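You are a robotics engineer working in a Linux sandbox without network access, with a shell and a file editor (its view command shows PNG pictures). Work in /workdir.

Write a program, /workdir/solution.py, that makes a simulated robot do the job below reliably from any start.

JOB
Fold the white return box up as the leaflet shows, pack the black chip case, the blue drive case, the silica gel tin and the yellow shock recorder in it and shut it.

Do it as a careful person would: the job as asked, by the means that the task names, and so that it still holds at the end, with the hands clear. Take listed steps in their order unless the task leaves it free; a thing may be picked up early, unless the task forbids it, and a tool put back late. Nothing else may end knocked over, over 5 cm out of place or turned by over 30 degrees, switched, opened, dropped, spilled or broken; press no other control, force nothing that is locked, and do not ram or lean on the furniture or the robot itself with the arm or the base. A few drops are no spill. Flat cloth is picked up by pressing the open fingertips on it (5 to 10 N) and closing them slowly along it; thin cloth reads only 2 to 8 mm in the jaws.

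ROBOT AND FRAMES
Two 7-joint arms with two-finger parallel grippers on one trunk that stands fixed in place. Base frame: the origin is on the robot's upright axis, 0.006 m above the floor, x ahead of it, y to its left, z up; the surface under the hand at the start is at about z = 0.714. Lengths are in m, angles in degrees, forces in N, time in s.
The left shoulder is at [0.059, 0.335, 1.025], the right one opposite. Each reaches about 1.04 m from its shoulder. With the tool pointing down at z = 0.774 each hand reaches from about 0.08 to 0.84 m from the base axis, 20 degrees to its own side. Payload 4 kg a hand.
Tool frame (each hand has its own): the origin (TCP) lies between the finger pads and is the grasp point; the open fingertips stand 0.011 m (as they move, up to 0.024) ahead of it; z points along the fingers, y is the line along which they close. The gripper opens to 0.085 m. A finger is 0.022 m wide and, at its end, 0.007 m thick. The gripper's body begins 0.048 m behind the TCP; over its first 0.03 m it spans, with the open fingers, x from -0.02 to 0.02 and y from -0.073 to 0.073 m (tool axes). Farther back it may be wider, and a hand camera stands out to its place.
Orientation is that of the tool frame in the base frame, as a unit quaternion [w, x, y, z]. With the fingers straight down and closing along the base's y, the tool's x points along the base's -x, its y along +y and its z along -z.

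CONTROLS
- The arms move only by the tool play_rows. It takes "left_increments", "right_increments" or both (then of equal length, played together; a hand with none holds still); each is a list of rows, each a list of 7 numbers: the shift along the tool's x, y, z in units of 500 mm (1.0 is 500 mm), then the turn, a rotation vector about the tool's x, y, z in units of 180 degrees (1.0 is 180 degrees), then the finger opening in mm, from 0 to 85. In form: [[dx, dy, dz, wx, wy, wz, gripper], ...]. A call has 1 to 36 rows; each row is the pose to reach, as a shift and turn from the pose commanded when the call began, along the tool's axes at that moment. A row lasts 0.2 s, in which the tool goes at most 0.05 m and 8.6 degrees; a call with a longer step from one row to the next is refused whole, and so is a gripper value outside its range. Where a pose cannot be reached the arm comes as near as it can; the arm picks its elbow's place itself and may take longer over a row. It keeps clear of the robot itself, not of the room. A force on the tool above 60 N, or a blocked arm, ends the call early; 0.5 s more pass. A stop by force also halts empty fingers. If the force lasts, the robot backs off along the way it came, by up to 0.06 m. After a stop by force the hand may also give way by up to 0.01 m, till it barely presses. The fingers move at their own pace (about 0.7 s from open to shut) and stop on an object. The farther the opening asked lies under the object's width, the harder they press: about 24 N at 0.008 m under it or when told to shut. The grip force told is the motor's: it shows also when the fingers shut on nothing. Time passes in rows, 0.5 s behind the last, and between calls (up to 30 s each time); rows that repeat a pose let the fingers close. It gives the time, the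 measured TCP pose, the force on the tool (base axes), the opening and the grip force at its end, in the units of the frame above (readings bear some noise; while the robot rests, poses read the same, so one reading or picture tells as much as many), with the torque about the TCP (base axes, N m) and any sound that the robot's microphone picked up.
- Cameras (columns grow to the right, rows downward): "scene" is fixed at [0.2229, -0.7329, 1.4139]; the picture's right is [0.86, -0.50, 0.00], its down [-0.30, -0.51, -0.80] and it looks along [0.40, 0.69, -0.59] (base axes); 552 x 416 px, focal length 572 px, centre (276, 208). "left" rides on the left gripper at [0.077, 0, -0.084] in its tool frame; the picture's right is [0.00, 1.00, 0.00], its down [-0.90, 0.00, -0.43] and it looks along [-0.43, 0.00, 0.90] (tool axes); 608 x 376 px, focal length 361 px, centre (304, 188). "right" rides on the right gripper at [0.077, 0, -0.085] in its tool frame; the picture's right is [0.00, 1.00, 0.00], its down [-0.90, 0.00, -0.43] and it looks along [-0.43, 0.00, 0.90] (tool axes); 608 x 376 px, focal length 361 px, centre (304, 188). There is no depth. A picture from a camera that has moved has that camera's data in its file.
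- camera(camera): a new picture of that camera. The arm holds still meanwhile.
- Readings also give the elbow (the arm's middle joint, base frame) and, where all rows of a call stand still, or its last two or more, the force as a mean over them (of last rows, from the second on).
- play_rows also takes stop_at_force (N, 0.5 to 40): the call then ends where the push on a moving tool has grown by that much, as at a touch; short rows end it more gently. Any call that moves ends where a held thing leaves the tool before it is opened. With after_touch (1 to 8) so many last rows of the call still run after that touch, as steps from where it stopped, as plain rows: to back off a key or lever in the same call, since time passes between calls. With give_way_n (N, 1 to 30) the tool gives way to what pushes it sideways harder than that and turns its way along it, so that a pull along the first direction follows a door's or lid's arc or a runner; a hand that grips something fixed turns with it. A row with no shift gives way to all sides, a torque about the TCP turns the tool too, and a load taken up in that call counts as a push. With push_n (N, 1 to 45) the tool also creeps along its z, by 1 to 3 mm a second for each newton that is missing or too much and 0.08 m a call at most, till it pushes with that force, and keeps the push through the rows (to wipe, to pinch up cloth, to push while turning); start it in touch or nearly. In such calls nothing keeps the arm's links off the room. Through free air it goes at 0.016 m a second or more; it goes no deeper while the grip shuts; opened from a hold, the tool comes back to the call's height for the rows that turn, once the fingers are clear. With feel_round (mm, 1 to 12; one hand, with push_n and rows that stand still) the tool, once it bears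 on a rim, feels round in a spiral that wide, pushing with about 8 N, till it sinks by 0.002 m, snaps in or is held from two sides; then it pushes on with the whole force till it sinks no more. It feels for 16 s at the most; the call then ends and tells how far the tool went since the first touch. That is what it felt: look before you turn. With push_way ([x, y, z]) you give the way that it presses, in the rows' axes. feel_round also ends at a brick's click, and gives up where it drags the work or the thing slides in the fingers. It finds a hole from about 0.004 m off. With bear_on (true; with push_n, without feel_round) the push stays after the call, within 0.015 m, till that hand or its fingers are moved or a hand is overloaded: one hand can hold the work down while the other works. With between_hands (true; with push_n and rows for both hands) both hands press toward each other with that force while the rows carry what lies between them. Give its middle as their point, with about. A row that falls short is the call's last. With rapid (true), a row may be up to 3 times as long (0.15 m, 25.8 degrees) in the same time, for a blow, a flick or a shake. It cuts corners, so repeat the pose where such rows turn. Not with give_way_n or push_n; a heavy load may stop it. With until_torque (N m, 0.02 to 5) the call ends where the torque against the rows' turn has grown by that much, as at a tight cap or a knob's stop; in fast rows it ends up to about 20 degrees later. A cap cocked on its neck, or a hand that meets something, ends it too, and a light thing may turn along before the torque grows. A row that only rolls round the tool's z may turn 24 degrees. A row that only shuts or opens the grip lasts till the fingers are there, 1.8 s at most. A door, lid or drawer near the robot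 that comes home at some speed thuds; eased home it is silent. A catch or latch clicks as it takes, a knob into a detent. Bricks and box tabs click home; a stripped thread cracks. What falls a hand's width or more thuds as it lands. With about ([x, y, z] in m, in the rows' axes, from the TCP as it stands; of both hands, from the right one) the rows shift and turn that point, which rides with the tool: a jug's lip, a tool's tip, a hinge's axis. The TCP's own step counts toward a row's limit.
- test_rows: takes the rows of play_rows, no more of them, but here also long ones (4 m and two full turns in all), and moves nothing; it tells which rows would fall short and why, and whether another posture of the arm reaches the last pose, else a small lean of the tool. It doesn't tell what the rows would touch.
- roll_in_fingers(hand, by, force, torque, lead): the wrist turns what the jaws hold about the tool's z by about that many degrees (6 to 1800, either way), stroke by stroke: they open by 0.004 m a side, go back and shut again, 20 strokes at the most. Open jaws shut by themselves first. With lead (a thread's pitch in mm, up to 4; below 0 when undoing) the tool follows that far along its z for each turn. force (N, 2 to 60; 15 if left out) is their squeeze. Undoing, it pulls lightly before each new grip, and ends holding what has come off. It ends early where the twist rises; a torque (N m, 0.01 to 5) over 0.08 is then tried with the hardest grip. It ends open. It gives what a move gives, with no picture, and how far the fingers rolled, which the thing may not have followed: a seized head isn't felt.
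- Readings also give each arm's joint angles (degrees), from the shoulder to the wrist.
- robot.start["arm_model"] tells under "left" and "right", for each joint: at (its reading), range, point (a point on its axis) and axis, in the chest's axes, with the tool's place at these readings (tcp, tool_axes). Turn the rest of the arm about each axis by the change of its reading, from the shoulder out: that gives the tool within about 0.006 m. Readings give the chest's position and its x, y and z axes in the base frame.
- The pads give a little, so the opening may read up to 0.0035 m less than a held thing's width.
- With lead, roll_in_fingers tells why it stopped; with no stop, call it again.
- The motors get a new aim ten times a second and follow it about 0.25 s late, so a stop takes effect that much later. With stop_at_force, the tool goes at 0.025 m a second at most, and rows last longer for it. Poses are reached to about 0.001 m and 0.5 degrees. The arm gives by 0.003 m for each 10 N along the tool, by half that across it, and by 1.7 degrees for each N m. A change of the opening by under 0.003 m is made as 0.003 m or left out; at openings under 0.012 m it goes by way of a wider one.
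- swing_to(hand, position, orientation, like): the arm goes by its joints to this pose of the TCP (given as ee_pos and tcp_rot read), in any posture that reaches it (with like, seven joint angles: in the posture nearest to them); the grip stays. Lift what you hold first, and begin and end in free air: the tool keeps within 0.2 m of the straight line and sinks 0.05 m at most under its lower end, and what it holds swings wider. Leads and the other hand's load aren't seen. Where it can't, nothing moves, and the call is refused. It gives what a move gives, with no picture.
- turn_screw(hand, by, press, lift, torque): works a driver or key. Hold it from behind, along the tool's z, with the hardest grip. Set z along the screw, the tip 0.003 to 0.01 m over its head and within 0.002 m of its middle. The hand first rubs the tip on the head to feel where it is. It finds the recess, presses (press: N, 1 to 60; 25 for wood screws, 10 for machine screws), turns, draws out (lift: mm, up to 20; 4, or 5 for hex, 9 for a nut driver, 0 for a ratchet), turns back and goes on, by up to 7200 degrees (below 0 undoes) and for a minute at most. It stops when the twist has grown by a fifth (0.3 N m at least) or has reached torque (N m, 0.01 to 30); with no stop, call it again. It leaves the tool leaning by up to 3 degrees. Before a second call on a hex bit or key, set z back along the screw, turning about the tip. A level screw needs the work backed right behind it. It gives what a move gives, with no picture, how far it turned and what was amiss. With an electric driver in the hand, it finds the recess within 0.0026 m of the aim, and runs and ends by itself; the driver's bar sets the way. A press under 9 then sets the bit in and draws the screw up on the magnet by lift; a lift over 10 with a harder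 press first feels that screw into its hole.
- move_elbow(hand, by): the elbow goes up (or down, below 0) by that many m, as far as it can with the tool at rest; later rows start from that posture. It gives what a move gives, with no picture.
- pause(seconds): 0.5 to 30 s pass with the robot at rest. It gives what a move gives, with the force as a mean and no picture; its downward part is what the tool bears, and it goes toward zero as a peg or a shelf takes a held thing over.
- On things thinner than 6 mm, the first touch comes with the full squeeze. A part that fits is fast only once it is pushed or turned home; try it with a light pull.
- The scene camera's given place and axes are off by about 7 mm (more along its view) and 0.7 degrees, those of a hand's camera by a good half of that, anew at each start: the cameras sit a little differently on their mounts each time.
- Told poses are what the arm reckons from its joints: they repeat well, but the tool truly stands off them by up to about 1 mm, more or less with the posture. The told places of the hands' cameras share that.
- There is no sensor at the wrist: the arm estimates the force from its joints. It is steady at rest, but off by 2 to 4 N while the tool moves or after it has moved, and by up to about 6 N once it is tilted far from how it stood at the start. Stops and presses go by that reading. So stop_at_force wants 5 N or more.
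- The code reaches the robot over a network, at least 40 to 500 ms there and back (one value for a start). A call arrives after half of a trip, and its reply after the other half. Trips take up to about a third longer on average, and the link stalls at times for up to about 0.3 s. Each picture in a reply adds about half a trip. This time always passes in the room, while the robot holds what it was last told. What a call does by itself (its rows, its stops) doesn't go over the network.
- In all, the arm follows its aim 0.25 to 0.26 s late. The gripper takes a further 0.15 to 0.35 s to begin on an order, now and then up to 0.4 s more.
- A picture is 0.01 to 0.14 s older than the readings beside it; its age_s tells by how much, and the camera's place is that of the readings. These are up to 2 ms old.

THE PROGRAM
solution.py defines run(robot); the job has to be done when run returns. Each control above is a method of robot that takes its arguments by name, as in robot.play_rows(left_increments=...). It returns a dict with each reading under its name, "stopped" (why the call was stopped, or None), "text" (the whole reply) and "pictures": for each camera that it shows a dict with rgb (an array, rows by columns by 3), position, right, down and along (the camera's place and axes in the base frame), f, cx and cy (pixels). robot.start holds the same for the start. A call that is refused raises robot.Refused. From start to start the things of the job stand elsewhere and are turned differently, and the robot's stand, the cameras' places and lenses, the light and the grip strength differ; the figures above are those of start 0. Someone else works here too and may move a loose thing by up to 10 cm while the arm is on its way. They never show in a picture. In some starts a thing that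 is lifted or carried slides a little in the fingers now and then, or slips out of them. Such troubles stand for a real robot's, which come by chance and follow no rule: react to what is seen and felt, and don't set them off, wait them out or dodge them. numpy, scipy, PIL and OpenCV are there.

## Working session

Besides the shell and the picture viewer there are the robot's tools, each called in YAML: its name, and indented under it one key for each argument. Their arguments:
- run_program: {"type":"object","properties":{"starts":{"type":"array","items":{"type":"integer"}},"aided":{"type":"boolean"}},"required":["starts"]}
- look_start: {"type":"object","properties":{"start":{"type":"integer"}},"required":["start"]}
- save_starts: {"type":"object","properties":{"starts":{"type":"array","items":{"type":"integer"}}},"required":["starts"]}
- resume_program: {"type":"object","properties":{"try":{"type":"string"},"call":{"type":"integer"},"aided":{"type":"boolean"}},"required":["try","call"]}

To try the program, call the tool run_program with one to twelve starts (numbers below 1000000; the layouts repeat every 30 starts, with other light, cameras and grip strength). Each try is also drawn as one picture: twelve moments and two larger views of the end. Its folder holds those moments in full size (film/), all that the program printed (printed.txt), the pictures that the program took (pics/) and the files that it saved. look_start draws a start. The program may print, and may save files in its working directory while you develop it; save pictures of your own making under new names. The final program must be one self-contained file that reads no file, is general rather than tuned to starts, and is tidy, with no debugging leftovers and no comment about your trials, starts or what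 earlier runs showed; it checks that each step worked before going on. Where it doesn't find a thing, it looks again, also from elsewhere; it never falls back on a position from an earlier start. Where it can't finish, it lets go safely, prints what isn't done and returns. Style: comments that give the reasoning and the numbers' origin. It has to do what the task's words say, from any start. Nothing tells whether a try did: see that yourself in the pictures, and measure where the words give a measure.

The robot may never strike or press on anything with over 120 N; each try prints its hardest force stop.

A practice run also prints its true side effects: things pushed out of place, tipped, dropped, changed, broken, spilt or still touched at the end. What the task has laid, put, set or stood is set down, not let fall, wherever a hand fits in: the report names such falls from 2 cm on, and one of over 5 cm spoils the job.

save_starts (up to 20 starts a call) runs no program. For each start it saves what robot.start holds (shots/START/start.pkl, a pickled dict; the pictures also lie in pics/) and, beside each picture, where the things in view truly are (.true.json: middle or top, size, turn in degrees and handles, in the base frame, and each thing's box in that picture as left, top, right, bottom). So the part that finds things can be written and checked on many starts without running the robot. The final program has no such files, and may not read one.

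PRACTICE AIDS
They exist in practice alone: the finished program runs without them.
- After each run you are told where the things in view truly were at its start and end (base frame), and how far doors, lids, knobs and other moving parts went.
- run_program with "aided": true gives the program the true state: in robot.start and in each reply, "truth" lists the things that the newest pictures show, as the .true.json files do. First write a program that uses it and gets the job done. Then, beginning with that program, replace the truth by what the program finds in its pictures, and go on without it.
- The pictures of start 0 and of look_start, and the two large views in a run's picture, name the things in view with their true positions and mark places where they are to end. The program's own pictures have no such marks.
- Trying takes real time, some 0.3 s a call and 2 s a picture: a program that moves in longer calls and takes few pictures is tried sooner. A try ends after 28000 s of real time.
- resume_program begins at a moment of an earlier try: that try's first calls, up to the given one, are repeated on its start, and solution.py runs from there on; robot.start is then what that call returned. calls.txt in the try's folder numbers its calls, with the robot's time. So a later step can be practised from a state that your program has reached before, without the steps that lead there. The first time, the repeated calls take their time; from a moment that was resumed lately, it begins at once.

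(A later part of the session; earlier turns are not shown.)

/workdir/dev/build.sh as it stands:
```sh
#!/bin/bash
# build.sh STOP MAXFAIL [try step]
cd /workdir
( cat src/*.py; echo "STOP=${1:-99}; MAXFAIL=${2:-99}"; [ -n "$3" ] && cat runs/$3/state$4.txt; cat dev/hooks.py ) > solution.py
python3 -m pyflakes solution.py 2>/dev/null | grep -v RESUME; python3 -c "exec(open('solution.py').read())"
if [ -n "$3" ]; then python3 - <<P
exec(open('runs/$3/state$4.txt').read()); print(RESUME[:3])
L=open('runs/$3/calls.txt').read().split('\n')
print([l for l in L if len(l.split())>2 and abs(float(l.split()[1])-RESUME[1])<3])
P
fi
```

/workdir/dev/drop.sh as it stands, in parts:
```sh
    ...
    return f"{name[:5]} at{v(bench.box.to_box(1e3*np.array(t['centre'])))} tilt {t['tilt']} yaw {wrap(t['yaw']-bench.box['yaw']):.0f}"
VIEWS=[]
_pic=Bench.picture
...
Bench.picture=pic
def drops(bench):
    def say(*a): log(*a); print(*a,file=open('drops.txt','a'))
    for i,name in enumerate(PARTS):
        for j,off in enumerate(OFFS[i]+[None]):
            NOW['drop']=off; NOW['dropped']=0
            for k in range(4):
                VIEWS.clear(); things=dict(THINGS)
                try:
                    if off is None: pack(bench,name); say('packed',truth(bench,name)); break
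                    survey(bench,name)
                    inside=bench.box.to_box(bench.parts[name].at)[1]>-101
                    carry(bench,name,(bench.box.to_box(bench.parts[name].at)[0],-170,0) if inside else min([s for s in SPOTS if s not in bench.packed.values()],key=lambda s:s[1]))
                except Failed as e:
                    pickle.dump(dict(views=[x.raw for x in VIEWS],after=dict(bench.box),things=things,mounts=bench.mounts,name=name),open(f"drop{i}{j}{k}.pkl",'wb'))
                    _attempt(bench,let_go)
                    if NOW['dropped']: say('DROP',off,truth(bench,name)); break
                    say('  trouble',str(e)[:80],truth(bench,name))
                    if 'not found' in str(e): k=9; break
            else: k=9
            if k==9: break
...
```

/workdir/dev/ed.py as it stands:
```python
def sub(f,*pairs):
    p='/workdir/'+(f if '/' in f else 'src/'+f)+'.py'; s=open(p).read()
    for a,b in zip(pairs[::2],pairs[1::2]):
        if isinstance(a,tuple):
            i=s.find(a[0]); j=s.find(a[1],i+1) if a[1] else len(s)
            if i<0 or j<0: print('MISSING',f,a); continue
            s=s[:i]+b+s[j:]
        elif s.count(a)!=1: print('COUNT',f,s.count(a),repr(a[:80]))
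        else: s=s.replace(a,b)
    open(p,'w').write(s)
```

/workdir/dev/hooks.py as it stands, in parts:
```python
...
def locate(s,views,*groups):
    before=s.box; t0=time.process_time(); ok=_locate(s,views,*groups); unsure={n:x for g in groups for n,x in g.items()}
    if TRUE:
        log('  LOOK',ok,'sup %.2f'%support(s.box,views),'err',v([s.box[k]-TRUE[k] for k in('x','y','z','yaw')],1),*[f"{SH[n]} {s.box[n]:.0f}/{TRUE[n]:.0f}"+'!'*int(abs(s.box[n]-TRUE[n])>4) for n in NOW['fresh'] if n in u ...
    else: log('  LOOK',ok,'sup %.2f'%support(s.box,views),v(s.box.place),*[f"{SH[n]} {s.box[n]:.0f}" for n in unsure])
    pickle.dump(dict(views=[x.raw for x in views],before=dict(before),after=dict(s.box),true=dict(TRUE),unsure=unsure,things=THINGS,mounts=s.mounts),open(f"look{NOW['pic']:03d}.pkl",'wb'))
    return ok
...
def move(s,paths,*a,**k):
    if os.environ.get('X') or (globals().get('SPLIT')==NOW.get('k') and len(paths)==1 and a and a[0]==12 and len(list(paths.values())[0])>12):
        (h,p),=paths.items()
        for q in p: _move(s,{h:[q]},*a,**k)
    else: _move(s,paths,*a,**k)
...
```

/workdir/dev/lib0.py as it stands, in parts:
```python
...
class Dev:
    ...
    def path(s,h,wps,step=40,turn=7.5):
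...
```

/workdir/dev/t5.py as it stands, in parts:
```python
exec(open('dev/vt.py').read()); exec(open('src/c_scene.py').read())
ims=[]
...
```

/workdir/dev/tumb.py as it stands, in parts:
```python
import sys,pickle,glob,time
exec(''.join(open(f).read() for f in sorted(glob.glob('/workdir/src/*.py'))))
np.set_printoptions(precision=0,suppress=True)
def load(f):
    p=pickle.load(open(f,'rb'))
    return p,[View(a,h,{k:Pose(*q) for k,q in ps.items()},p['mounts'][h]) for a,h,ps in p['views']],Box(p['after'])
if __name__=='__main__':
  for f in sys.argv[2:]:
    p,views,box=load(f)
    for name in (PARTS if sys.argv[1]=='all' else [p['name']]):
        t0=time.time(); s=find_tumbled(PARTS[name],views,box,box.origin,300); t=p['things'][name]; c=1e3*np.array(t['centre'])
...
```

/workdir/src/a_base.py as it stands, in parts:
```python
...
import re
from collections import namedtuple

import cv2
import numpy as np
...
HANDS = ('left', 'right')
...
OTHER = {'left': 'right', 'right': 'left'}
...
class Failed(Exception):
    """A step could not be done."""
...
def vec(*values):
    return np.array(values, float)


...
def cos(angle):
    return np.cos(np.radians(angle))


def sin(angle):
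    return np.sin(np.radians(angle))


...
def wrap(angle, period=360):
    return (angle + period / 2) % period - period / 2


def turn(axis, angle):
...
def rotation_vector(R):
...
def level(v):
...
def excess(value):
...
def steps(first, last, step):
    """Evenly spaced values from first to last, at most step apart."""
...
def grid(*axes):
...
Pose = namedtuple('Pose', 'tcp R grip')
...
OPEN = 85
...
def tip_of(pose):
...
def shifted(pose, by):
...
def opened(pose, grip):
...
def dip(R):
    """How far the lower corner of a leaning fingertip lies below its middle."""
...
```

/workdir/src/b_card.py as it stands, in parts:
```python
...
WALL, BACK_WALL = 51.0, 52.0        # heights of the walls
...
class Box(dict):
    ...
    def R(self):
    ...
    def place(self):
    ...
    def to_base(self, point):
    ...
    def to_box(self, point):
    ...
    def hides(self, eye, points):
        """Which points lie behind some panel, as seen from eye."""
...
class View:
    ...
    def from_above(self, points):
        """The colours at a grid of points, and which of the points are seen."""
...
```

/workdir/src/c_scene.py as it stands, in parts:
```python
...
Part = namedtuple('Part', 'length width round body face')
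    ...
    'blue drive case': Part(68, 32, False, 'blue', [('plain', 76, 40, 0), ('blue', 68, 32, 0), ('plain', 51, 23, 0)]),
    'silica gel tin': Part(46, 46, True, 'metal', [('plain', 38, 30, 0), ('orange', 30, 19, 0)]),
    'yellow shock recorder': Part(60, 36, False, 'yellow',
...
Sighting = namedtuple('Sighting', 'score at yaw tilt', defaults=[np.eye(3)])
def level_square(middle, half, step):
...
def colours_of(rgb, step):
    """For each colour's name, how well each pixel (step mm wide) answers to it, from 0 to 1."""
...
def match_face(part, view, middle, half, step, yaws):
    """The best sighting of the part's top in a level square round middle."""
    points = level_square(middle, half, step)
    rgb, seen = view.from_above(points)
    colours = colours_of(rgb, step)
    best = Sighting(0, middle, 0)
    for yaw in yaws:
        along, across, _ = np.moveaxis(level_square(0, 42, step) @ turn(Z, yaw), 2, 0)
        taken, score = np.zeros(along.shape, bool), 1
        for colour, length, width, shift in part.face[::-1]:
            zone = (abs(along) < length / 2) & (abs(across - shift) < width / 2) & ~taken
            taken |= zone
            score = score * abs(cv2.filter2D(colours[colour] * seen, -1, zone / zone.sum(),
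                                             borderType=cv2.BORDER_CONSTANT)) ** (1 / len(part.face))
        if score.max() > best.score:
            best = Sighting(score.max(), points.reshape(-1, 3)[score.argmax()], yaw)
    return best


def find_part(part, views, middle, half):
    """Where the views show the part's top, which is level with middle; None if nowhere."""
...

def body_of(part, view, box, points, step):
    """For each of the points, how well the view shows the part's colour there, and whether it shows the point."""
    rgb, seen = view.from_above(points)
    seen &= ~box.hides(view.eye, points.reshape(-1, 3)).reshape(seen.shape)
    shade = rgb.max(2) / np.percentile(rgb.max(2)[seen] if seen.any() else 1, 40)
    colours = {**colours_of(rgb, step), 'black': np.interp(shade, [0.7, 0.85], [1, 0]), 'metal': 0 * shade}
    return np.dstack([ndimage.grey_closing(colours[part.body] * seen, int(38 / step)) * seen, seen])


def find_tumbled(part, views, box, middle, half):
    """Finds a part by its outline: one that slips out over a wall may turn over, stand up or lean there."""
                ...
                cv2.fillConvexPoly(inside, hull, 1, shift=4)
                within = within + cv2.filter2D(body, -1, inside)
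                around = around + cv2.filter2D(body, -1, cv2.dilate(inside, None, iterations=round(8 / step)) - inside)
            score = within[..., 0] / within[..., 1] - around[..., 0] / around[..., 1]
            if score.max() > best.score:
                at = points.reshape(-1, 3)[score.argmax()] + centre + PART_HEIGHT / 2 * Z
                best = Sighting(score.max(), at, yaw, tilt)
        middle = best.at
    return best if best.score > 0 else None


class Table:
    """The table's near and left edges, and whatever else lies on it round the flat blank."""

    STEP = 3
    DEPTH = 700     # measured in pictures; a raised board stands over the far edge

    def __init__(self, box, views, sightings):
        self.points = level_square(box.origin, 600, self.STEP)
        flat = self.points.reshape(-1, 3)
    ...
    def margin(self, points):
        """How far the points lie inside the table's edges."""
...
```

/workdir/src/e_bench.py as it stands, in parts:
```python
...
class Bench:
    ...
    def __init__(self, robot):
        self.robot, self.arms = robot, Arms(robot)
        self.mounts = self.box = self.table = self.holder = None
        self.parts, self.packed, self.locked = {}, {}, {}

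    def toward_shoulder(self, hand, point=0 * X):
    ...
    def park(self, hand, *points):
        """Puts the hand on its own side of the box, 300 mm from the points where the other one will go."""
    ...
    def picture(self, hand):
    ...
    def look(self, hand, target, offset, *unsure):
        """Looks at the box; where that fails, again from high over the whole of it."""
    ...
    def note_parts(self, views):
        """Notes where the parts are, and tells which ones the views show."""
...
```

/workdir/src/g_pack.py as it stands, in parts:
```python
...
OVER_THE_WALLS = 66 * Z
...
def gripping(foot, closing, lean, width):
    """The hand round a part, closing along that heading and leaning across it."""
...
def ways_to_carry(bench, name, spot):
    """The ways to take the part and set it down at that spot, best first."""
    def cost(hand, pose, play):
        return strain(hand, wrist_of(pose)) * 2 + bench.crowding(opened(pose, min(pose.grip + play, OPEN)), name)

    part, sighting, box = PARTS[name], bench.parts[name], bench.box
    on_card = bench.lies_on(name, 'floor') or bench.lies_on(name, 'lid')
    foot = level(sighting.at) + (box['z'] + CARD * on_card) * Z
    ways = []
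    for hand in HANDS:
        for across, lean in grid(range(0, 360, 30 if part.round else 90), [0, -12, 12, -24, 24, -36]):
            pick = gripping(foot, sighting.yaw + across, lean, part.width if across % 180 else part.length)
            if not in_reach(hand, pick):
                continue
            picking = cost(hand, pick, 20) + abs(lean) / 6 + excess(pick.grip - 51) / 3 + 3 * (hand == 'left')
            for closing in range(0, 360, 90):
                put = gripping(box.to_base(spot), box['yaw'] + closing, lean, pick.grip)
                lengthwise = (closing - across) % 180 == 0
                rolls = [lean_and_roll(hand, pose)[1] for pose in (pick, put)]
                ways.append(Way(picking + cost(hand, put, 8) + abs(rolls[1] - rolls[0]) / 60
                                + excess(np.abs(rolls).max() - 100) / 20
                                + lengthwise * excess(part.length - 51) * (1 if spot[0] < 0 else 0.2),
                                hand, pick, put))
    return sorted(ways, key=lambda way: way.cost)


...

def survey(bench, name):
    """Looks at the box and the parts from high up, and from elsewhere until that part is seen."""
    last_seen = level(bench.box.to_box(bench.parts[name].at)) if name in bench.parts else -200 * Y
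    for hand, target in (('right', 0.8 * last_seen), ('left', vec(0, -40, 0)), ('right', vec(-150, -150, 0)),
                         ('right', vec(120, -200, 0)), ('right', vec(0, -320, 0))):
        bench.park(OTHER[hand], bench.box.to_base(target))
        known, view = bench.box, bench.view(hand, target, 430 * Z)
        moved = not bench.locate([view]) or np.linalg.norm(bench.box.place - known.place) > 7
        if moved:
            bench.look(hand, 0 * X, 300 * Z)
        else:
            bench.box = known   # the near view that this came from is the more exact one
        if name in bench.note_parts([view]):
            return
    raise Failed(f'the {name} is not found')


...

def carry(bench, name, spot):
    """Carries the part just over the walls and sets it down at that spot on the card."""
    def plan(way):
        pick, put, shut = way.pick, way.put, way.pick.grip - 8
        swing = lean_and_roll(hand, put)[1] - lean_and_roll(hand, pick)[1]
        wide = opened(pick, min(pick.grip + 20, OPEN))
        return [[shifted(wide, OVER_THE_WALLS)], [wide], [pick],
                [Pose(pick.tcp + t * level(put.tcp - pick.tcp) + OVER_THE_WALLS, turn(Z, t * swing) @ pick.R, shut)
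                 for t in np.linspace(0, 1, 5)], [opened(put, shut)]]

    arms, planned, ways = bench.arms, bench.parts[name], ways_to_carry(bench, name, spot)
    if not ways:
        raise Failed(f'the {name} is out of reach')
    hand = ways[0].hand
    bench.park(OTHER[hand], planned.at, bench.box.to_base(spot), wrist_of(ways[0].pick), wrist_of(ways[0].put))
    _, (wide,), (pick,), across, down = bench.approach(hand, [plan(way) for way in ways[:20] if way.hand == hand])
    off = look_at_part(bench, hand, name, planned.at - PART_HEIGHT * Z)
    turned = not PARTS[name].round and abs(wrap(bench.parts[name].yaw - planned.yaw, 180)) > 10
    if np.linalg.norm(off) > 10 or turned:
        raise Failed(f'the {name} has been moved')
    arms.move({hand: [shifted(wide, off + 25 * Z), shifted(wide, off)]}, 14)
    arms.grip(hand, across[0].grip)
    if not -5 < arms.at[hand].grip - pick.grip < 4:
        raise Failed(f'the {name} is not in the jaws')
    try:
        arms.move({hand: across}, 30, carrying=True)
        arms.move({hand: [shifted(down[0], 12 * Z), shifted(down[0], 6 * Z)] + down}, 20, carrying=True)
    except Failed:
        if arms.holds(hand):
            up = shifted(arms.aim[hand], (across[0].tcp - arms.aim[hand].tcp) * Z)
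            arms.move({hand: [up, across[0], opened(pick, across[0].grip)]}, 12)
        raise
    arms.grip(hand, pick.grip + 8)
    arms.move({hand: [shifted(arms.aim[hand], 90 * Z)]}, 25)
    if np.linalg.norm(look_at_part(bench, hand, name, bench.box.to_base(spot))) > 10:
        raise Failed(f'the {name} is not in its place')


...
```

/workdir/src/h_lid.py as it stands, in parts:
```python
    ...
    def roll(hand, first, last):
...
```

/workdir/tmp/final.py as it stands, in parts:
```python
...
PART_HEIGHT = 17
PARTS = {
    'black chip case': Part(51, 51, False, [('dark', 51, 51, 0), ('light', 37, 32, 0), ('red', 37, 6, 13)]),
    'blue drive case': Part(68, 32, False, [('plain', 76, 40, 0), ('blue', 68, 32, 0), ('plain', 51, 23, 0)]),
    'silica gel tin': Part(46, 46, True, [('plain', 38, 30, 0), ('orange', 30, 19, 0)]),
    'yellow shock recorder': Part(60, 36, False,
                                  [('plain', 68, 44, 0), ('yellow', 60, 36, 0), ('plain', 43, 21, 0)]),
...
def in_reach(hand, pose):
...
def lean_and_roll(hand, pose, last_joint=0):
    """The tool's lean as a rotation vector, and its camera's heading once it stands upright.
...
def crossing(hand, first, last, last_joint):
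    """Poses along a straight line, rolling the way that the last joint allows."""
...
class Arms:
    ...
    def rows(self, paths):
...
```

```bash
cd /workdir && python3 - <<'E'
import sys; sys.path.insert(0,'dev')
from ed import sub
sub('c_scene', """    shade = rgb.max(2) / np.percentile(rgb.max(2)[seen] if seen.any() else 1, 40)
    colours = {**colours_of(rgb, step), 'black': np.interp(shade, [0.7, 0.85], [1, 0]), 'metal': 0 * shade}
""", """    colours, value, wider = colours_of(rgb, step), rgb.max(2) + 5, int(70 / step)
    colours['black'] = np.interp(value / ndimage.grey_closing(value, wider), [0.6, 0.8], [1, 0])
    colours['metal'] = np.interp(value / ndimage.grey_opening(value, wider), [1.1, 1.3], [0, 1])
""")
sub('e_bench', """        self.parts, self.packed, self.locked = {}, {}, {}
""", """        self.parts, self.packed, self.locked, self.slipped = {}, {}, {}, set()
""")
sub('g_pack', """    ways = []
    for hand in HANDS:
        for across, lean in grid(range(0, 360, 30 if part.round else 90), [0, -12, 12, -24, 24, -36]):
            pick = gripping(foot, sighting.yaw + across, lean, part.width if across % 180 else part.length)
            if not in_reach(hand, pick):
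                continue
            picking = cost(hand, pick, 20) + abs(lean) / 6 + excess(pick.grip - 51) / 3 + 3 * (hand == 'left')
""", """    # A part that leans is gripped by its upright sides and laid flat; one on its edge may go either way.
    height = abs(sighting.tilt @ turn(Z, sighting.yaw))[2] @ vec(part.length, part.width, PART_HEIGHT)
    tilts = [sighting.tilt] + [sighting.tilt.T] * int(sighting.tilt[2, 2] < 0.1)
    ways = []
    for hand, tilt in product(HANDS, tilts):
        for across, lean in grid(range(0, 360, 30 if part.round else 90), steps(-48, 48, 12)):
            flat = gripping(-PART_HEIGHT / 2 * Z, sighting.yaw + across, lean,
                            part.width if across % 180 else part.length)
            pick = Pose(foot + height / 2 * Z + tilt @ flat.tcp, tilt @ flat.R, flat.grip)
            pick = shifted(pick, excess(foot[2] + 2.5 + dip(pick.R) - tip_of(pick)[2]) * Z)
            leans = vec(lean, np.degrees(np.arctan2(-pick.R[2, 0], -pick.R[2, 2])))
            if abs(pick.R[2, 1]) > 0.1 or abs(leans).max() > 50 or not in_reach(hand, pick):
                continue
            picking = (cost(hand, pick, 20) + abs(leans).max() / 6 + excess(abs(leans + 6).max() - 30)
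                       + excess(pick.grip - 51) / 3 + 3 * (hand == 'left'))
""")
sub('a_base', "from collections import namedtuple\n", "from collections import namedtuple\nfrom itertools import product\n")
s=open('src/g_pack.py').read()
a=s.index('def survey'); b=s.index('def carry')
s=s[:a]+'''def seek(bench, name, views, foot, half):
    """Takes one view after another until one shows the part's label within `half` of that place.

    A part that has slipped may lie any way up: then it takes all of them and goes by the outline.
    """
    taken, sighting = [], None
    for view in views:
        taken.append(view)
        sighting = sighting or find_part(PARTS[name], [view], foot + PART_HEIGHT * Z, half)
        if sighting and name not in bench.slipped:
            break
    else:
        sighting = find_tumbled(PARTS[name], taken, bench.box, foot, min(half, 320)) or sighting
    if not sighting:
        raise Failed(f'the {name} is not found')
    bench.parts[name] = sighting


def survey(bench, name):
    """Looks at the box and the parts from high up, and from elsewhere until that part is seen."""
    def view_over(hand, target):
        bench.park(OTHER[hand], bench.box.to_base(target))
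        known, view = bench.box, bench.view(hand, target, 430 * Z)
        moved = not bench.locate([view]) or np.linalg.norm(bench.box.place - known.place) > 7
        if moved:
            bench.look(hand, 0 * X, 300 * Z)
        else:
            bench.box = known   # the near view that this came from is the more exact one
        bench.note_parts([view])
        return view

    last_seen = level(bench.box.to_box(bench.parts[name].at)) if name in bench.parts else -200 * Y
    targets = [('right', 0.8 * last_seen), ('left', vec(0, -40, 0)), ('right', vec(-150, -150, 0)),
               ('right', vec(120, -200, 0)), ('right', vec(0, -320, 0))]
    seek(bench, name, (view_over(*target) for target in targets), bench.box.origin, 480)


def look_at_part(bench, hand, name, foot):
    """Finds the part near that place and tells how far off it lies.

    It looks from where the hand is, and then from beside there, since a label may glare.
    """
    def view_from(aside):
        if aside:
            bench.arms.move({hand: [shifted(here, 20 * Z), shifted(here, 20 * Z + aside * here.R[:, 1])]})
        view = bench.picture(hand)
        if aside:
            bench.arms.move({hand: [shifted(here, 20 * Z), here]})
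        return view

    here = bench.arms.aim[hand]
    seek(bench, name, map(view_from, (0, 50, -50)), foot, 90)
    return level(bench.parts[name].at - foot)


'''+s[b:]
open('src/g_pack.py','w').write(s)
sub('g_pack', """        swing = lean_and_roll(hand, put)[1] - lean_and_roll(hand, pick)[1]
        wide = opened(pick, min(pick.grip + 20, OPEN))
        return [[shifted(wide, OVER_THE_WALLS)], [wide], [pick],
                [Pose(pick.tcp + t * level(put.tcp - pick.tcp) + OVER_THE_WALLS, turn(Z, t * swing) @ pick.R, shut)
                 for t in np.linspace(0, 1, 5)], [opened(put, shut)]]
""", """        wide = opened(pick, min(pick.grip + 20, OPEN))
        lifted = [shifted(opened(end, shut), OVER_THE_WALLS) for end in (pick, put)]
        return [[shifted(wide, OVER_THE_WALLS)], [wide], [pick], crossing(hand, *lifted, 0), [opened(put, shut)]]
""")
sub('g_pack', """    turned = not PARTS[name].round and abs(wrap(bench.parts[name].yaw - planned.yaw, 180)) > 10
""", """    turned = not PARTS[name].round and abs(wrap(bench.parts[name].yaw - planned.yaw, 90)) > 10
""")
sub('g_pack', """            arms.move({hand: [up, across[0], opened(pick, across[0].grip)]}, 12)
        raise
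""", """            arms.move({hand: [up, across[0], opened(pick, across[0].grip)]}, 12)
        bench.slipped.add(name)
        raise
""")
sub('c_scene', "return best if best.score > 0 else None", "return best if best.score > 0.55 else None")
E
python3 dev/tumb.py all runs/100_start223/drop310.pkl runs/100_start223/drop010.pkl | grep -v "blue\|yello"; python3 - <<'E'
import glob
exec(''.join(open(f).read() for f in sorted(glob.glob('/workdir/src/*.py'))))
p=gripping(0*Z,20,24,40); print(np.degrees(np.arctan2(-p.R[2,0],-p.R[2,2])))
E
```

```text
drop310 5 black true [-42. -31.  11.] tilt 180 | none 5s
drop310 5 silic true [   6. -110.   23.] tilt 90 | none 6s
drop010 5 black true [-42. -33.  11.] tilt 180 | 0.61 err [276.  -7.  -1.] tilt 0 yaw err 40 6s
drop010 5 silic true [  88. -276.    8.] tilt 0 | none 6s
24.000000000000004
```

```bash
cd /workdir && cat > dev/tumbv.py <<'E'
import sys; sys.path.insert(0,'/workdir/dev')
from tumb import *
p,views,box=load(sys.argv[1]); half=float(sys.argv[2]); step=half/110
pts=level_square(box.to_base(vec(*eval(sys.argv[3]),17)),half,step); rows=[]
views=eval('views['+(sys.argv[4] if len(sys.argv)>4 else ':')+']')
rows.append(np.hstack([v.from_above(pts)[0] for v in views]))
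for n in ('black chip case','silica gel tin'):
    bs=[body_of(PARTS[n],v,box,pts,step) for v in views]
    rows.append(np.hstack([np.dstack([b[...,0]*255,b[...,0]*255,np.where(b[...,1]>0,b[...,0]*255,120)]) for b in bs]))
cv2.imwrite('/workdir/tmp/m.png',np.vstack(rows)[...,::-1])
E
python3 dev/tumbv.py runs/100_start223/drop310.pkl 220 "0,-80"
```

```text
[ WARN:0@1.437] global loadsave.cpp:1063 imwrite_ Unsupported depth image for selected encoder is fallbacked to CV_8U.
```

View /workdir/tmp/m.png

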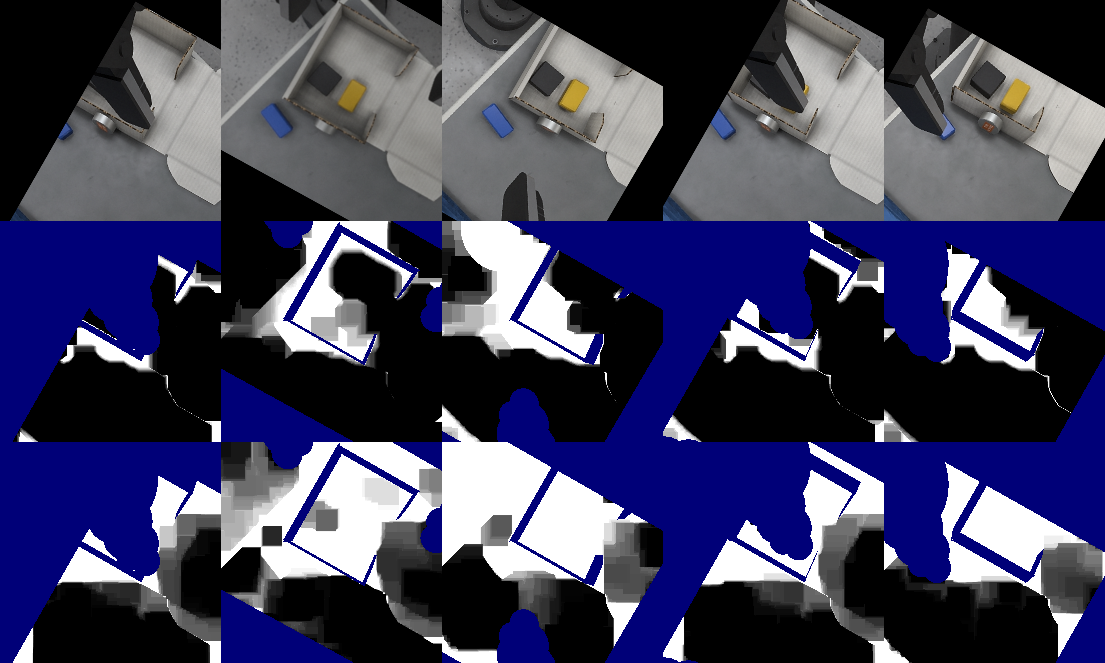

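```bash
cd /workdir && python3 - <<'E'
import sys; sys.path.insert(0,'dev')
from ed import sub
s=open('src/c_scene.py').read()
a=s.index("    rgb, seen = view.from_above(points)\n    seen &= ~box.hides"); b=s.index("    return np.dstack([ndimage.grey_closing")
s=s[:a]+"""    rgb, seen = view.from_above(level_square(points.mean((0, 1)), 320, 8))
    table_grey = np.percentile(rgb.max(2)[seen], 25) if seen.any() else 255
    rgb, seen = view.from_above(points)
    flat, shade = points.reshape(-1, 3), rgb.max(2) / table_grey
    seen &= ~box.hides(view.eye, flat).reshape(seen.shape)
    over_card = box.hides(view.eye, 2 * flat - view.eye).reshape(seen.shape)
    colours = colours_of(rgb, step)
    colours['black'] = np.interp(shade, [0.62, 0.9], [1, 0]) * colours['plain']
    colours['metal'] = np.interp(shade, [1.15, 1.4], [0, 1]) * colours['plain'] * ~over_card
"""+s[b:]
open('src/c_scene.py','w').write(s)
E
python3 dev/tumb.py all runs/100_start223/drop310.pkl runs/100_start223/drop010.pkl | grep -v "blue\|yello"; python3 dev/tumbv.py runs/100_start223/drop310.pkl 220 "0,-80" 2>/dev/null
```

```text
drop310 5 black true [-42. -31.  11.] tilt 180 | none 6s
drop310 5 silic true [   6. -110.   23.] tilt 90 | none 6s
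drop010 5 black true [-42. -33.  11.] tilt 180 | none 6s
drop010 5 silic true [  88. -276.    8.] tilt 0 | 0.67 err [-0. -2. 14.] tilt 40 yaw err 31 6s
```

View /workdir/tmp/m.png

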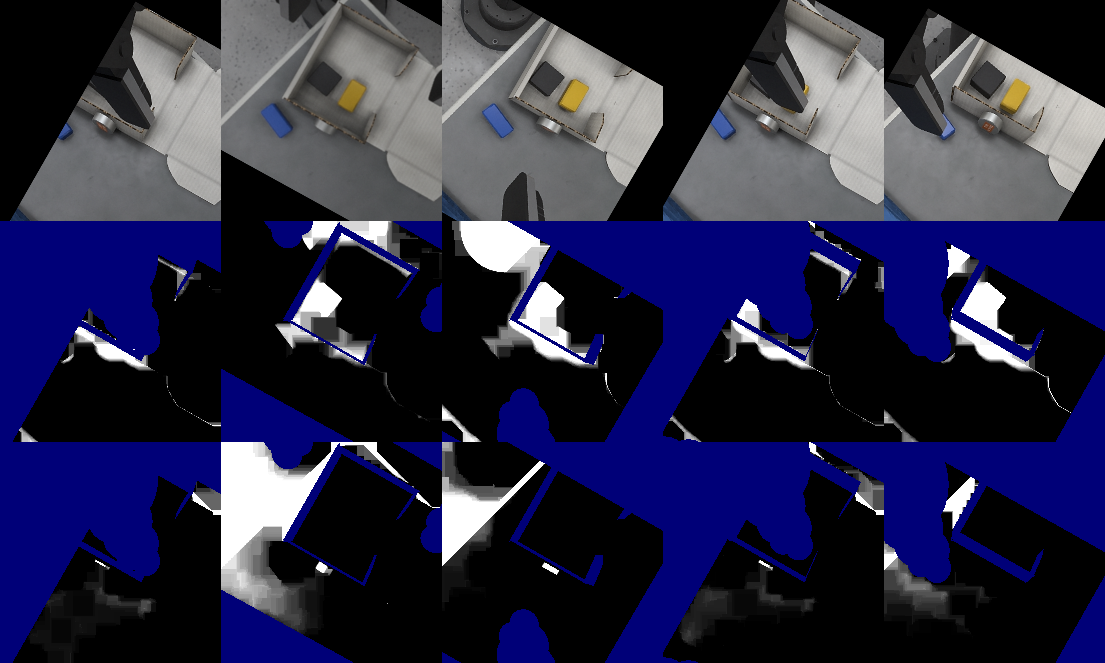

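```bash
cd /workdir && python3 - <<'E'
import sys; sys.path.insert(0,'dev')
from ed import sub
sub('c_scene', """    return np.dstack([ndimage.grey_closing(colours[part.body] * seen, int(38 / step)) * seen, seen])
""", """    holes, _ = ndimage.label(colours[part.body] < 0.3)
    label = np.bincount(holes.ravel())[holes] < 1500 / step ** 2    # the largest label has 1200 mm2
    return np.dstack([np.maximum(colours[part.body], label) * seen, seen])
""")
sub('c_scene', "[0.62, 0.9]", "[0.6, 0.85]")
sub('g_pack', """    A part that has slipped may lie any way up: then it takes all of them and goes by the outline.
    \"\"\"
    taken, sighting = [], None
    for view in views:
        taken.append(view)
        sighting = sighting or find_part(PARTS[name], [view], foot + PART_HEIGHT * Z, half)
        if sighting and name not in bench.slipped:
            break
    else:
        sighting = find_tumbled(PARTS[name], taken, bench.box, foot, min(half, 320)) or sighting
""", """    A part that has slipped may lie any way up, so two views have to agree on its label.
    Failing that, all of them are searched for its outline.
    \"\"\"
    taken, places = [], []
    for view in views:
        sighting = find_part(PARTS[name], [view], foot + PART_HEIGHT * Z, half)
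        if sighting and (name not in bench.slipped or any(np.linalg.norm(sighting.at - at) < 4 for at in places)):
            break
        taken.append(view)
        places += [sighting.at] if sighting else []
    else:
        sighting = find_tumbled(PARTS[name], taken, bench.box, foot, min(half, 320))
""")
E
python3 dev/tumb.py all runs/100_start223/drop310.pkl runs/100_start223/drop010.pkl; python3 dev/tumbv.py runs/100_start223/drop310.pkl 220 "0,-80" 2>/dev/null
```

```text
drop310 5 black true [-42. -31.  11.] tilt 180 | 0.73 err [-1. -2. -1.] tilt 0 yaw err 0 6s
drop310 5 blue  true [ -84. -152.    8.] tilt 180 | 0.84 err [-1. -1.  2.] tilt 0 yaw err -2 6s
drop310 5 silic true [   6. -110.   23.] tilt 90 | none 6s
drop310 5 yello true [ 22. -34.  12.] tilt 180 | 0.84 err [-0.  0. -2.] tilt 0 yaw err 1 6s
drop010 5 black true [-42. -33.  11.] tilt 180 | 0.75 err [-2. -1. -1.] tilt 0 yaw err 0 6s
drop010 5 blue  true [  -7. -265.    8.] tilt 0 | 0.79 err [ 1. -1.  2.] tilt 0 yaw err -2 6s
drop010 5 silic true [  88. -276.    8.] tilt 0 | 0.58 err [-1.  3.  9.] tilt 20 yaw err 31 6s
drop010 5 yello true [ 190. -274.    9.] tilt 0 | 0.84 err [ 1. -0.  1.] tilt 0 yaw err -1 6s
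```

```bash
cd /workdir && python3 - <<'E'
s=open('dev/drop.sh').read()
a=s.index("VIEWS=[]"); b=s.index("def drops")
s=s[:a]+'''def say(*a): log(*a); print(*a,file=open('drops.txt','a'))
_ft=find_tumbled
def find_tumbled(part,views,box,*a):
    name=[n for n,p in PARTS.items() if p is part][0]; s=_ft(part,views,box,*a); t=THINGS[name]
    pickle.dump(dict(views=[x.raw for x in views],after=dict(box),things=THINGS,mounts=B[0].mounts,name=name,args=a),open(f"tumb{NOW['pic']:03d}.pkl",'wb'))
    say(f"    outline{NOW['pic']} n{len(views)}",*(('%.2f'%s.score,'err',v(s.at-8.5*Z-1e3*np.array(t['centre'])),'tilt %.0f'%np.linalg.norm(rotation_vector(s.tilt))) if s else ['none']))
    return s
'''+s[b:]
s=s.replace("    def say(*a): log(*a); print(*a,file=open('drops.txt','a'))\n","").replace("                VIEWS.clear(); things=dict(THINGS)\n","")
s='\n'.join(l for l in s.split('\n') if 'drop{i}' not in l)
open('dev/drop.sh','w').write(s)
E
dev/drop.sh 088_start223 "[[20,-20,10,-10],[-20,20,-10,10],[18,-18,8,-8],[8,-8,22,-22]]"
```

```text
(7, 463.5, 213)
['212 463.5 s play_rows', '213 463.9 s camera']
```

resume_program:
  try: "088_start223"
  call: 213
  aided: true

```text
start 223: the program ran to its end; ended at 1528 s after 603 calls; force stops 0; side effects: rb chips on the floor; rb gel was dropped, not set down; silica gel tin was let fall 6 cm into its place; picture: runs/101_start223/film.png
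truly, at the start (base frame, m): white return box middle [0.502, -0.002, 0.719], turned -29.0 degrees; black chip case middle [0.652, -0.205, 0.726], turned -30.0 degrees; white return box inside top [0.503, -0.001, 0.721], turned -29.0 degrees; blue drive case middle [0.705, -0.131, 0.726], turned -58.0 degrees; silica gel tin middle [0.762, -0.054, 0.726], turned -61.0 degrees; yellow shock recorder middle [0.811, 0.036, 0.727], turned -49.0 degrees; white return box right front ear middle [0.56, -0.162, 0.719], turned to -0.0 degrees (shut 90.0, open 0.0); white return box inner wall middle [0.421, -0.151, 0.719], turned to -0.0 degrees (shut 90.0, open 0.0); white return box wall top middle [0.435, -0.126, 0.719], turned to -0.0 degrees (shut 90.0, open 0.0); white return box front wall middle [0.449, -0.101, 0.719], turned to -0.0 degrees (shut 90.0, open 0.0); white return box left back ear middle [0.445, 0.157, 0.719], turned to 0.0 degrees (shut 90.0, open 0.0); white return box left lid wing middle [0.507, 0.249, 0.719], turned to 0.0 degrees (shut 90.0, open 0.0); white return box right side middle [0.614, -0.063, 0.719], turned to 0.0 degrees (shut 90.0, open 0.0); white return box back wall middle [0.556, 0.096, 0.719], turned to -0.0 degrees (shut 90.0, open 0.0); white return box lid middle [0.608, 0.19, 0.719], turned to -0.0 degrees (shut 90.0, open 0.0); white return box left front ear middle [0.337, -0.04, 0.719], turned to -0.0 degrees (shut 90.0, open 0.0)
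truly, at the end (base frame, m): white return box middle [0.459, 0.049, 0.719], turned -32.0 degrees; black chip case middle [0.321, -0.148, 0.006], turned 129.0 degrees; white return box inside top [0.46, 0.051, 0.721], turned -32.0 degrees; blue drive case middle [0.475, 0.007, 0.729], turned 148.0 degrees; silica gel tin middle [0.505, 0.073, 0.729], turned 132.0 degrees; yellow shock recorder middle [0.528, 0.031, 0.751], turned 21.0 degrees; white return box left lid wing middle [0.479, 0.3, 0.719], turned to -0.0 degrees (shut 90.0, open 0.0); white return box left back ear middle [0.441, 0.157, 0.744], turned to 94.1 degrees (shut 90.0, open 0.0); white return box wall top middle [0.414, -0.021, 0.77], turned to 90.5 degrees (shut 90.0, open 0.0); white return box front wall middle [0.413, -0.024, 0.745], turned to 89.5 degrees (shut 90.0, open 0.0); white return box inner wall middle [0.416, -0.018, 0.745], turned to 88.7 degrees (shut 90.0, open 0.0); white return box lid middle [0.576, 0.235, 0.719], turned to -0.0 degrees (shut 90.0, open 0.0); white return box left side middle [0.374, 0.103, 0.745], turned to 91.5 degrees (shut 90.0, open 0.0); white return box back wall middle [0.519, 0.144, 0.719], turned to 0.0 degrees (shut 90.0, open 0.0); white return box lid flap middle [0.631, 0.321, 0.719], turned to 0.0 degrees (shut 90.0, open 0.0); white return box right side middle [0.545, -0.005, 0.745], turned to 90.5 degrees (shut 90.0, open 0.0)
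truly, parts that move: white return box right front ear turns from 90 (shut) to 0 (open) degrees: -0 at the start, -0 to 89.6 on the way, 89.6 at the end; white return box inner wall turns from 90 (shut) to 0 (open) degrees: -0 at the start, -0 to 88.7 on the way, 88.7 at the end; white return box wall top turns from 90 (shut) to 0 (open) degrees: -0 at the start, -0 to 90.6 on the way, 90.5 at the end; white return box front wall turns from 90 (shut) to 0 (open) degrees: -0 at the start, -0 to 89.5 on the way, 89.5 at the end; white return box left back ear turns from 90 (shut) to 0 (open) degrees: 0 at the start, 0 to 94.3 on the way, 94.1 at the end; white return box left lid wing turns from 90 (shut) to 0 (open) degrees: 0 at the start, 0 to 0 on the way, -0 at the end; white return box right side turns from 90 (shut) to 0 (open) degrees: 0 at the start, 0 to 91.5 on the way, 90.5 at the end; white return box back wall turns from 90 (shut) to 0 (open) degrees: -0 at the start, -2.2 to 0.1 on the way, 0 at the end
```

```bash
cd /workdir && d=$(ls -d runs/* | tail -1); cat $d/drops.txt; grep -A12 CRASH $d/log.txt
```

```text
DROP 20 black at[-45 -22 11] tilt 180 yaw 93
    outline7 n5 0.77 err [-0 -2 -1] tilt 0
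    outline10 n3 0.72 err [2 3 13] tilt 40
DROP -20 black at[-101 -172 8] tilt 0 yaw -110
DROP 10 black at[-56 -91 62] tilt 2 yaw -98
    outline19 n5 0.57 err [-236 63 -52] tilt 0
    outline22 n3 none
  trouble the black chip case is not found black at[-56 -91 62] tilt 2 yaw -98
DROP -20 blue  at[-41 -123 35] tilt 109 yaw -14
    outline29 n5 0.76 err [-2 0 1] tilt 80
    outline32 n3 0.61 err [-0 1 1] tilt 80
DROP 20 blue  at[-67 -96 8] tilt 180 yaw -8
    outline38 n5 0.87 err [0 0 2] tilt 0
    outline41 n3 0.82 err [1 -1 2] tilt 0
DROP -10 blue  at[-73 -111 75] tilt 180 yaw 22
    outline46 n5 0.86 err [70 3 -65] tilt 0
    outline49 n3 0.82 err [70 4 -65] tilt 0
DROP 10 blue  at[-26 -81 37] tilt 118 yaw 82
    outline54 n5 0.75 err [-2 0 -2] tilt 60
    outline57 n3 0.68 err [1 -2 -1] tilt 70
    outline60 n3 0.78 err [1 -2 -1] tilt 0
packed blue  at[-29 -38 11] tilt 180 yaw 90
DROP 18 silic at[43 -37 11] tilt 180 yaw 80
    outline67 n5 none
  trouble the silica gel tin is not found silic at[43 -37 11] tilt 180 yaw 80
DROP 8 yello at[20 -70 33] tilt 90 yaw -37
    outline74 n5 0.65 err [-0 1 -2] tilt 90
  trouble the yellow shock recorder has been moved yello at[20 -70 33] tilt 90 yaw -37
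    outline82 n5 0.68 err [-0 1 -2] tilt 90
  trouble the yellow shock recorder has been moved yello at[20 -70 33] tilt 90 yaw -37
    outline90 n5 0.68 err [-0 1 -2] tilt 90
  trouble the yellow shock recorder has been moved yello at[20 -70 33] tilt 90 yaw -37
    outline98 n5 0.68 err [-0 1 -2] tilt 90
  trouble the yellow shock recorder has been moved yello at[20 -70 33] tilt 90 yaw -37
```

```bash
cd /workdir && python3 - <<'E'
import sys; sys.path.insert(0,'/workdir/dev')
from tumb import *
rows=[]
for f,c in (('067',(43,-37)),('074',(43,-37))):
    p,views,box=load(f'runs/101_start223/tumb{f}.pkl')
    pts=level_square(box.to_base(vec(*c,17)),90,0.75)
    rows.append(np.hstack([v.from_above(pts)[0] for v in views]))
cv2.imwrite('/workdir/tmp/m.png',np.vstack(rows)[...,::-1].clip(0,255).astype(np.uint8))
E
```

```text
(no output)
```

View /workdir/tmp/m.png

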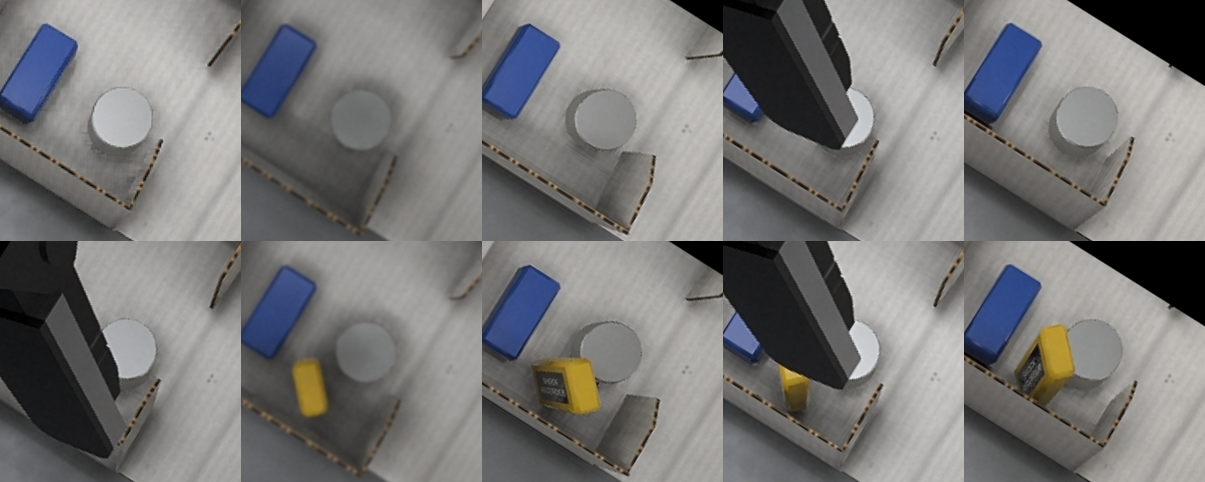

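```bash
cd /workdir && python3 - <<'E'
import sys; sys.path.insert(0,'dev')
from ed import sub
s=open('src/c_scene.py').read()
a=s.index("def body_of"); b=s.index("class Table:")
s=s[:a]+'''def body_of(part, view, box, table, points, step):
    """For each of the points, how well the view shows the part's colour there, and whether it shows the point."""
    rgb, seen = view.from_above(level_square(points.mean((0, 1)), 320, 8))
    table_grey = np.percentile(rgb.max(2)[seen], 25) if seen.any() else 255
    rgb, seen = view.from_above(points)
    seen &= ~box.hides(view.eye, points.reshape(-1, 3)).reshape(seen.shape) & (table.margin(points) > -20)
    colours = colours_of(rgb, step)
    colours['black'] = np.interp(rgb.max(2) / table_grey, [0.6, 0.85], [1, 0]) * colours['plain']
    holes, _ = ndimage.label(colours[part.body] < 0.3)
    label = np.bincount(holes.ravel())[holes] < 1500 / step ** 2    # the largest label has 1200 mm2
    return np.dstack([np.maximum(colours[part.body], label) * seen, seen]).astype(np.float32)


def outline_of(corners, eye, middle, step):
    """Masks of what the corners cover of a level square round middle, and of 8 mm round that."""
    shadow = eye + (corners - eye) * (middle - eye)[2] / (corners - eye)[:, 2:] - middle
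    inside = np.zeros((2 * int(80 / step) + 1,) * 2)
    cv2.fillConvexPoly(inside, cv2.convexHull(np.int32(16 * (shadow[:, 1::-1] / step + len(inside) // 2))), 1, shift=4)
    return inside, cv2.dilate(inside, None, iterations=round(8 / step)) - inside


def find_tumbled(part, views, box, table, middle, half):
    """Finds a case by its outline: one that slips out over a wall may turn over, stand up, lean or stay on top.

    A way to rest is the heading of a level axis, the slope about it, the case's turn to it, and what it lies on.
    """
    rests = [*grid(range(0, 180, 6), [0], [0], [0, PART_HEIGHT, WALL]), *grid(range(0, 180, 10), [90], [0, 90], [0]),
             *grid(range(0, 360, 90), range(20, 90, 10), [0, 90], [0])]
    for half, step in ((half, 4), (90, 1.5)):
        points, best = level_square(middle, half, step), Sighting(0, middle, 0)
        bodies = [body_of(part, view, box, table, points, step) for view in views]
        for axis, slope, across, under in rests:
            yaw, tilt = box['yaw'] + axis + across, turn(box.R @ turn(Z, axis) @ X, slope)
            corners = grid(*[[-0.5, 0.5]] * 3) * [part.length, part.width, PART_HEIGHT] @ (tilt @ turn(Z, yaw)).T
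            centre = (under - corners[:, 2].min() - PART_HEIGHT) * Z
            sums = vec(0, 400 / step ** 2)      # a glimpse of a few cm2 proves nothing
            for view, body in zip(views, bodies):
                sums = sums + [cv2.filter2D(body, -1, mask)
                               for mask in outline_of(middle + centre + corners, view.eye, middle, step)]
            score = np.subtract(*sums[..., 0] / sums[..., 1])
            if score.max() > best.score:
                at = points.reshape(-1, 3)[score.argmax()] + centre + PART_HEIGHT / 2 * Z
                best = Sighting(score.max(), at, yaw, tilt)
        middle = middle + level(best.at - middle)
    return best if best.score > 0.55 else None


def find_disc(part, views, middle, half):
    """Finds the tin's plain underside, which all round is lighter than the shadow beside it."""
    points, steps_up, counts = level_square(middle, half, 1.5), 0, 6
    for view in views:
        rgb, seen = view.from_above(points)
        bright = np.where(seen, np.log(rgb.mean(2) + 5), np.nan)
        for angle in range(0, 360, 15):
            inner, outer = (np.roll(bright, np.rint(radius * vec(cos(angle), sin(angle)) / 1.5).astype(int), (0, 1))
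                            for radius in part.width / 2 + vec(-3, 3))
            steps_up = steps_up + np.nan_to_num(np.clip((inner - outer) / 0.06, -1, 1))
            counts = counts + np.isfinite(inner - outer)
    score = steps_up / counts
    return Sighting(score.max(), points.reshape(-1, 3)[score.argmax()], 0) if score.max() > 0 else None


'''+s[b:]
s=s.replace("Part(46, 46, True, 'metal',","Part(46, 46, True, None,")
open('src/c_scene.py','w').write(s)
s=open('src/g_pack.py').read()
a=s.index("    taken, places = [], []"); b=s.index("    if not sighting:\n        raise Failed(f'the {name} is not found')")
s=s[:a]+'''    part, middle, taken, places = PARTS[name], level(near) + (bench.box['z'] + PART_HEIGHT) * Z, [], []
    leaning = name in bench.parts and bench.parts[name].at[2] > middle[2] + 8
    for view in views:
        sighting = None if leaning else find_part(part, [view], middle, half)
        if sighting and (name not in bench.slipped or any(np.linalg.norm(sighting.at - at) < 4 for at in places)):
            break
        taken.append(view)
        places += [sighting.at] if sighting else []
    else:
        sighting = (find_disc(part, taken, middle, min(half, 320)) if part.round
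                    else find_tumbled(part, taken, bench.box, bench.table, middle, min(half, 320)))
'''+s[b:]
s=s.replace("def seek(bench, name, views, foot, half):","def seek(bench, name, views, near, half):")
open('src/g_pack.py','w').write(s)
E
sed -n 14,48p src/g_pack.py
```

```text
    return Pose(foot + 12 * level(R[:, 2]) + (2.5 + dip(R)) * Z - tip_ahead(width) * R[:, 2], R, width)


def ways_to_carry(bench, name, spot):
    """The ways to take the part and set it down at that spot, best first."""
    def cost(hand, pose, play):
        return strain(hand, wrist_of(pose)) * 2 + bench.crowding(opened(pose, min(pose.grip + play, OPEN)), name)

    part, sighting, box = PARTS[name], bench.parts[name], bench.box
    on_card = bench.lies_on(name, 'floor') or bench.lies_on(name, 'lid')
    foot = level(sighting.at) + (box['z'] + CARD * on_card) * Z
    # A part that leans is gripped by its upright sides and laid flat; one on its edge may go either way.
    height = abs(sighting.tilt @ turn(Z, sighting.yaw))[2] @ vec(part.length, part.width, PART_HEIGHT)
    tilts = [sighting.tilt] + [sighting.tilt.T] * int(sighting.tilt[2, 2] < 0.1)
    ways = []
    for hand, tilt in product(HANDS, tilts):
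        for across, lean in grid(range(0, 360, 30 if part.round else 90), steps(-48, 48, 12)):
            flat = gripping(-PART_HEIGHT / 2 * Z, sighting.yaw + across, lean,
                            part.width if across % 180 else part.length)
            pick = Pose(foot + height / 2 * Z + tilt @ flat.tcp, tilt @ flat.R, flat.grip)
            pick = shifted(pick, excess(foot[2] + 2.5 + dip(pick.R) - tip_of(pick)[2]) * Z)
            leans = vec(lean, np.degrees(np.arctan2(-pick.R[2, 0], -pick.R[2, 2])))
            if abs(pick.R[2, 1]) > 0.1 or abs(leans).max() > 50 or not in_reach(hand, pick):
                continue
            picking = (cost(hand, pick, 20) + abs(leans).max() / 6 + excess(abs(leans + 6).max() - 30)
                       + excess(pick.grip - 51) / 3 + 3 * (hand == 'left'))
            for closing in range(0, 360, 90):
                put = gripping(box.to_base(spot), box['yaw'] + closing, lean, pick.grip)
                lengthwise = (closing - across) % 180 == 0
                rolls = [lean_and_roll(hand, pose)[1] for pose in (pick, put)]
                ways.append(Way(picking + cost(hand, put, 8) + abs(rolls[1] - rolls[0]) / 60
                                + excess(np.abs(rolls).max() - 100) / 20
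                                + lengthwise * excess(part.length - 51) * (1 if spot[0] < 0 else 0.2),
                                hand, pick, put))
    return sorted(ways, key=lambda way: way.cost)
```

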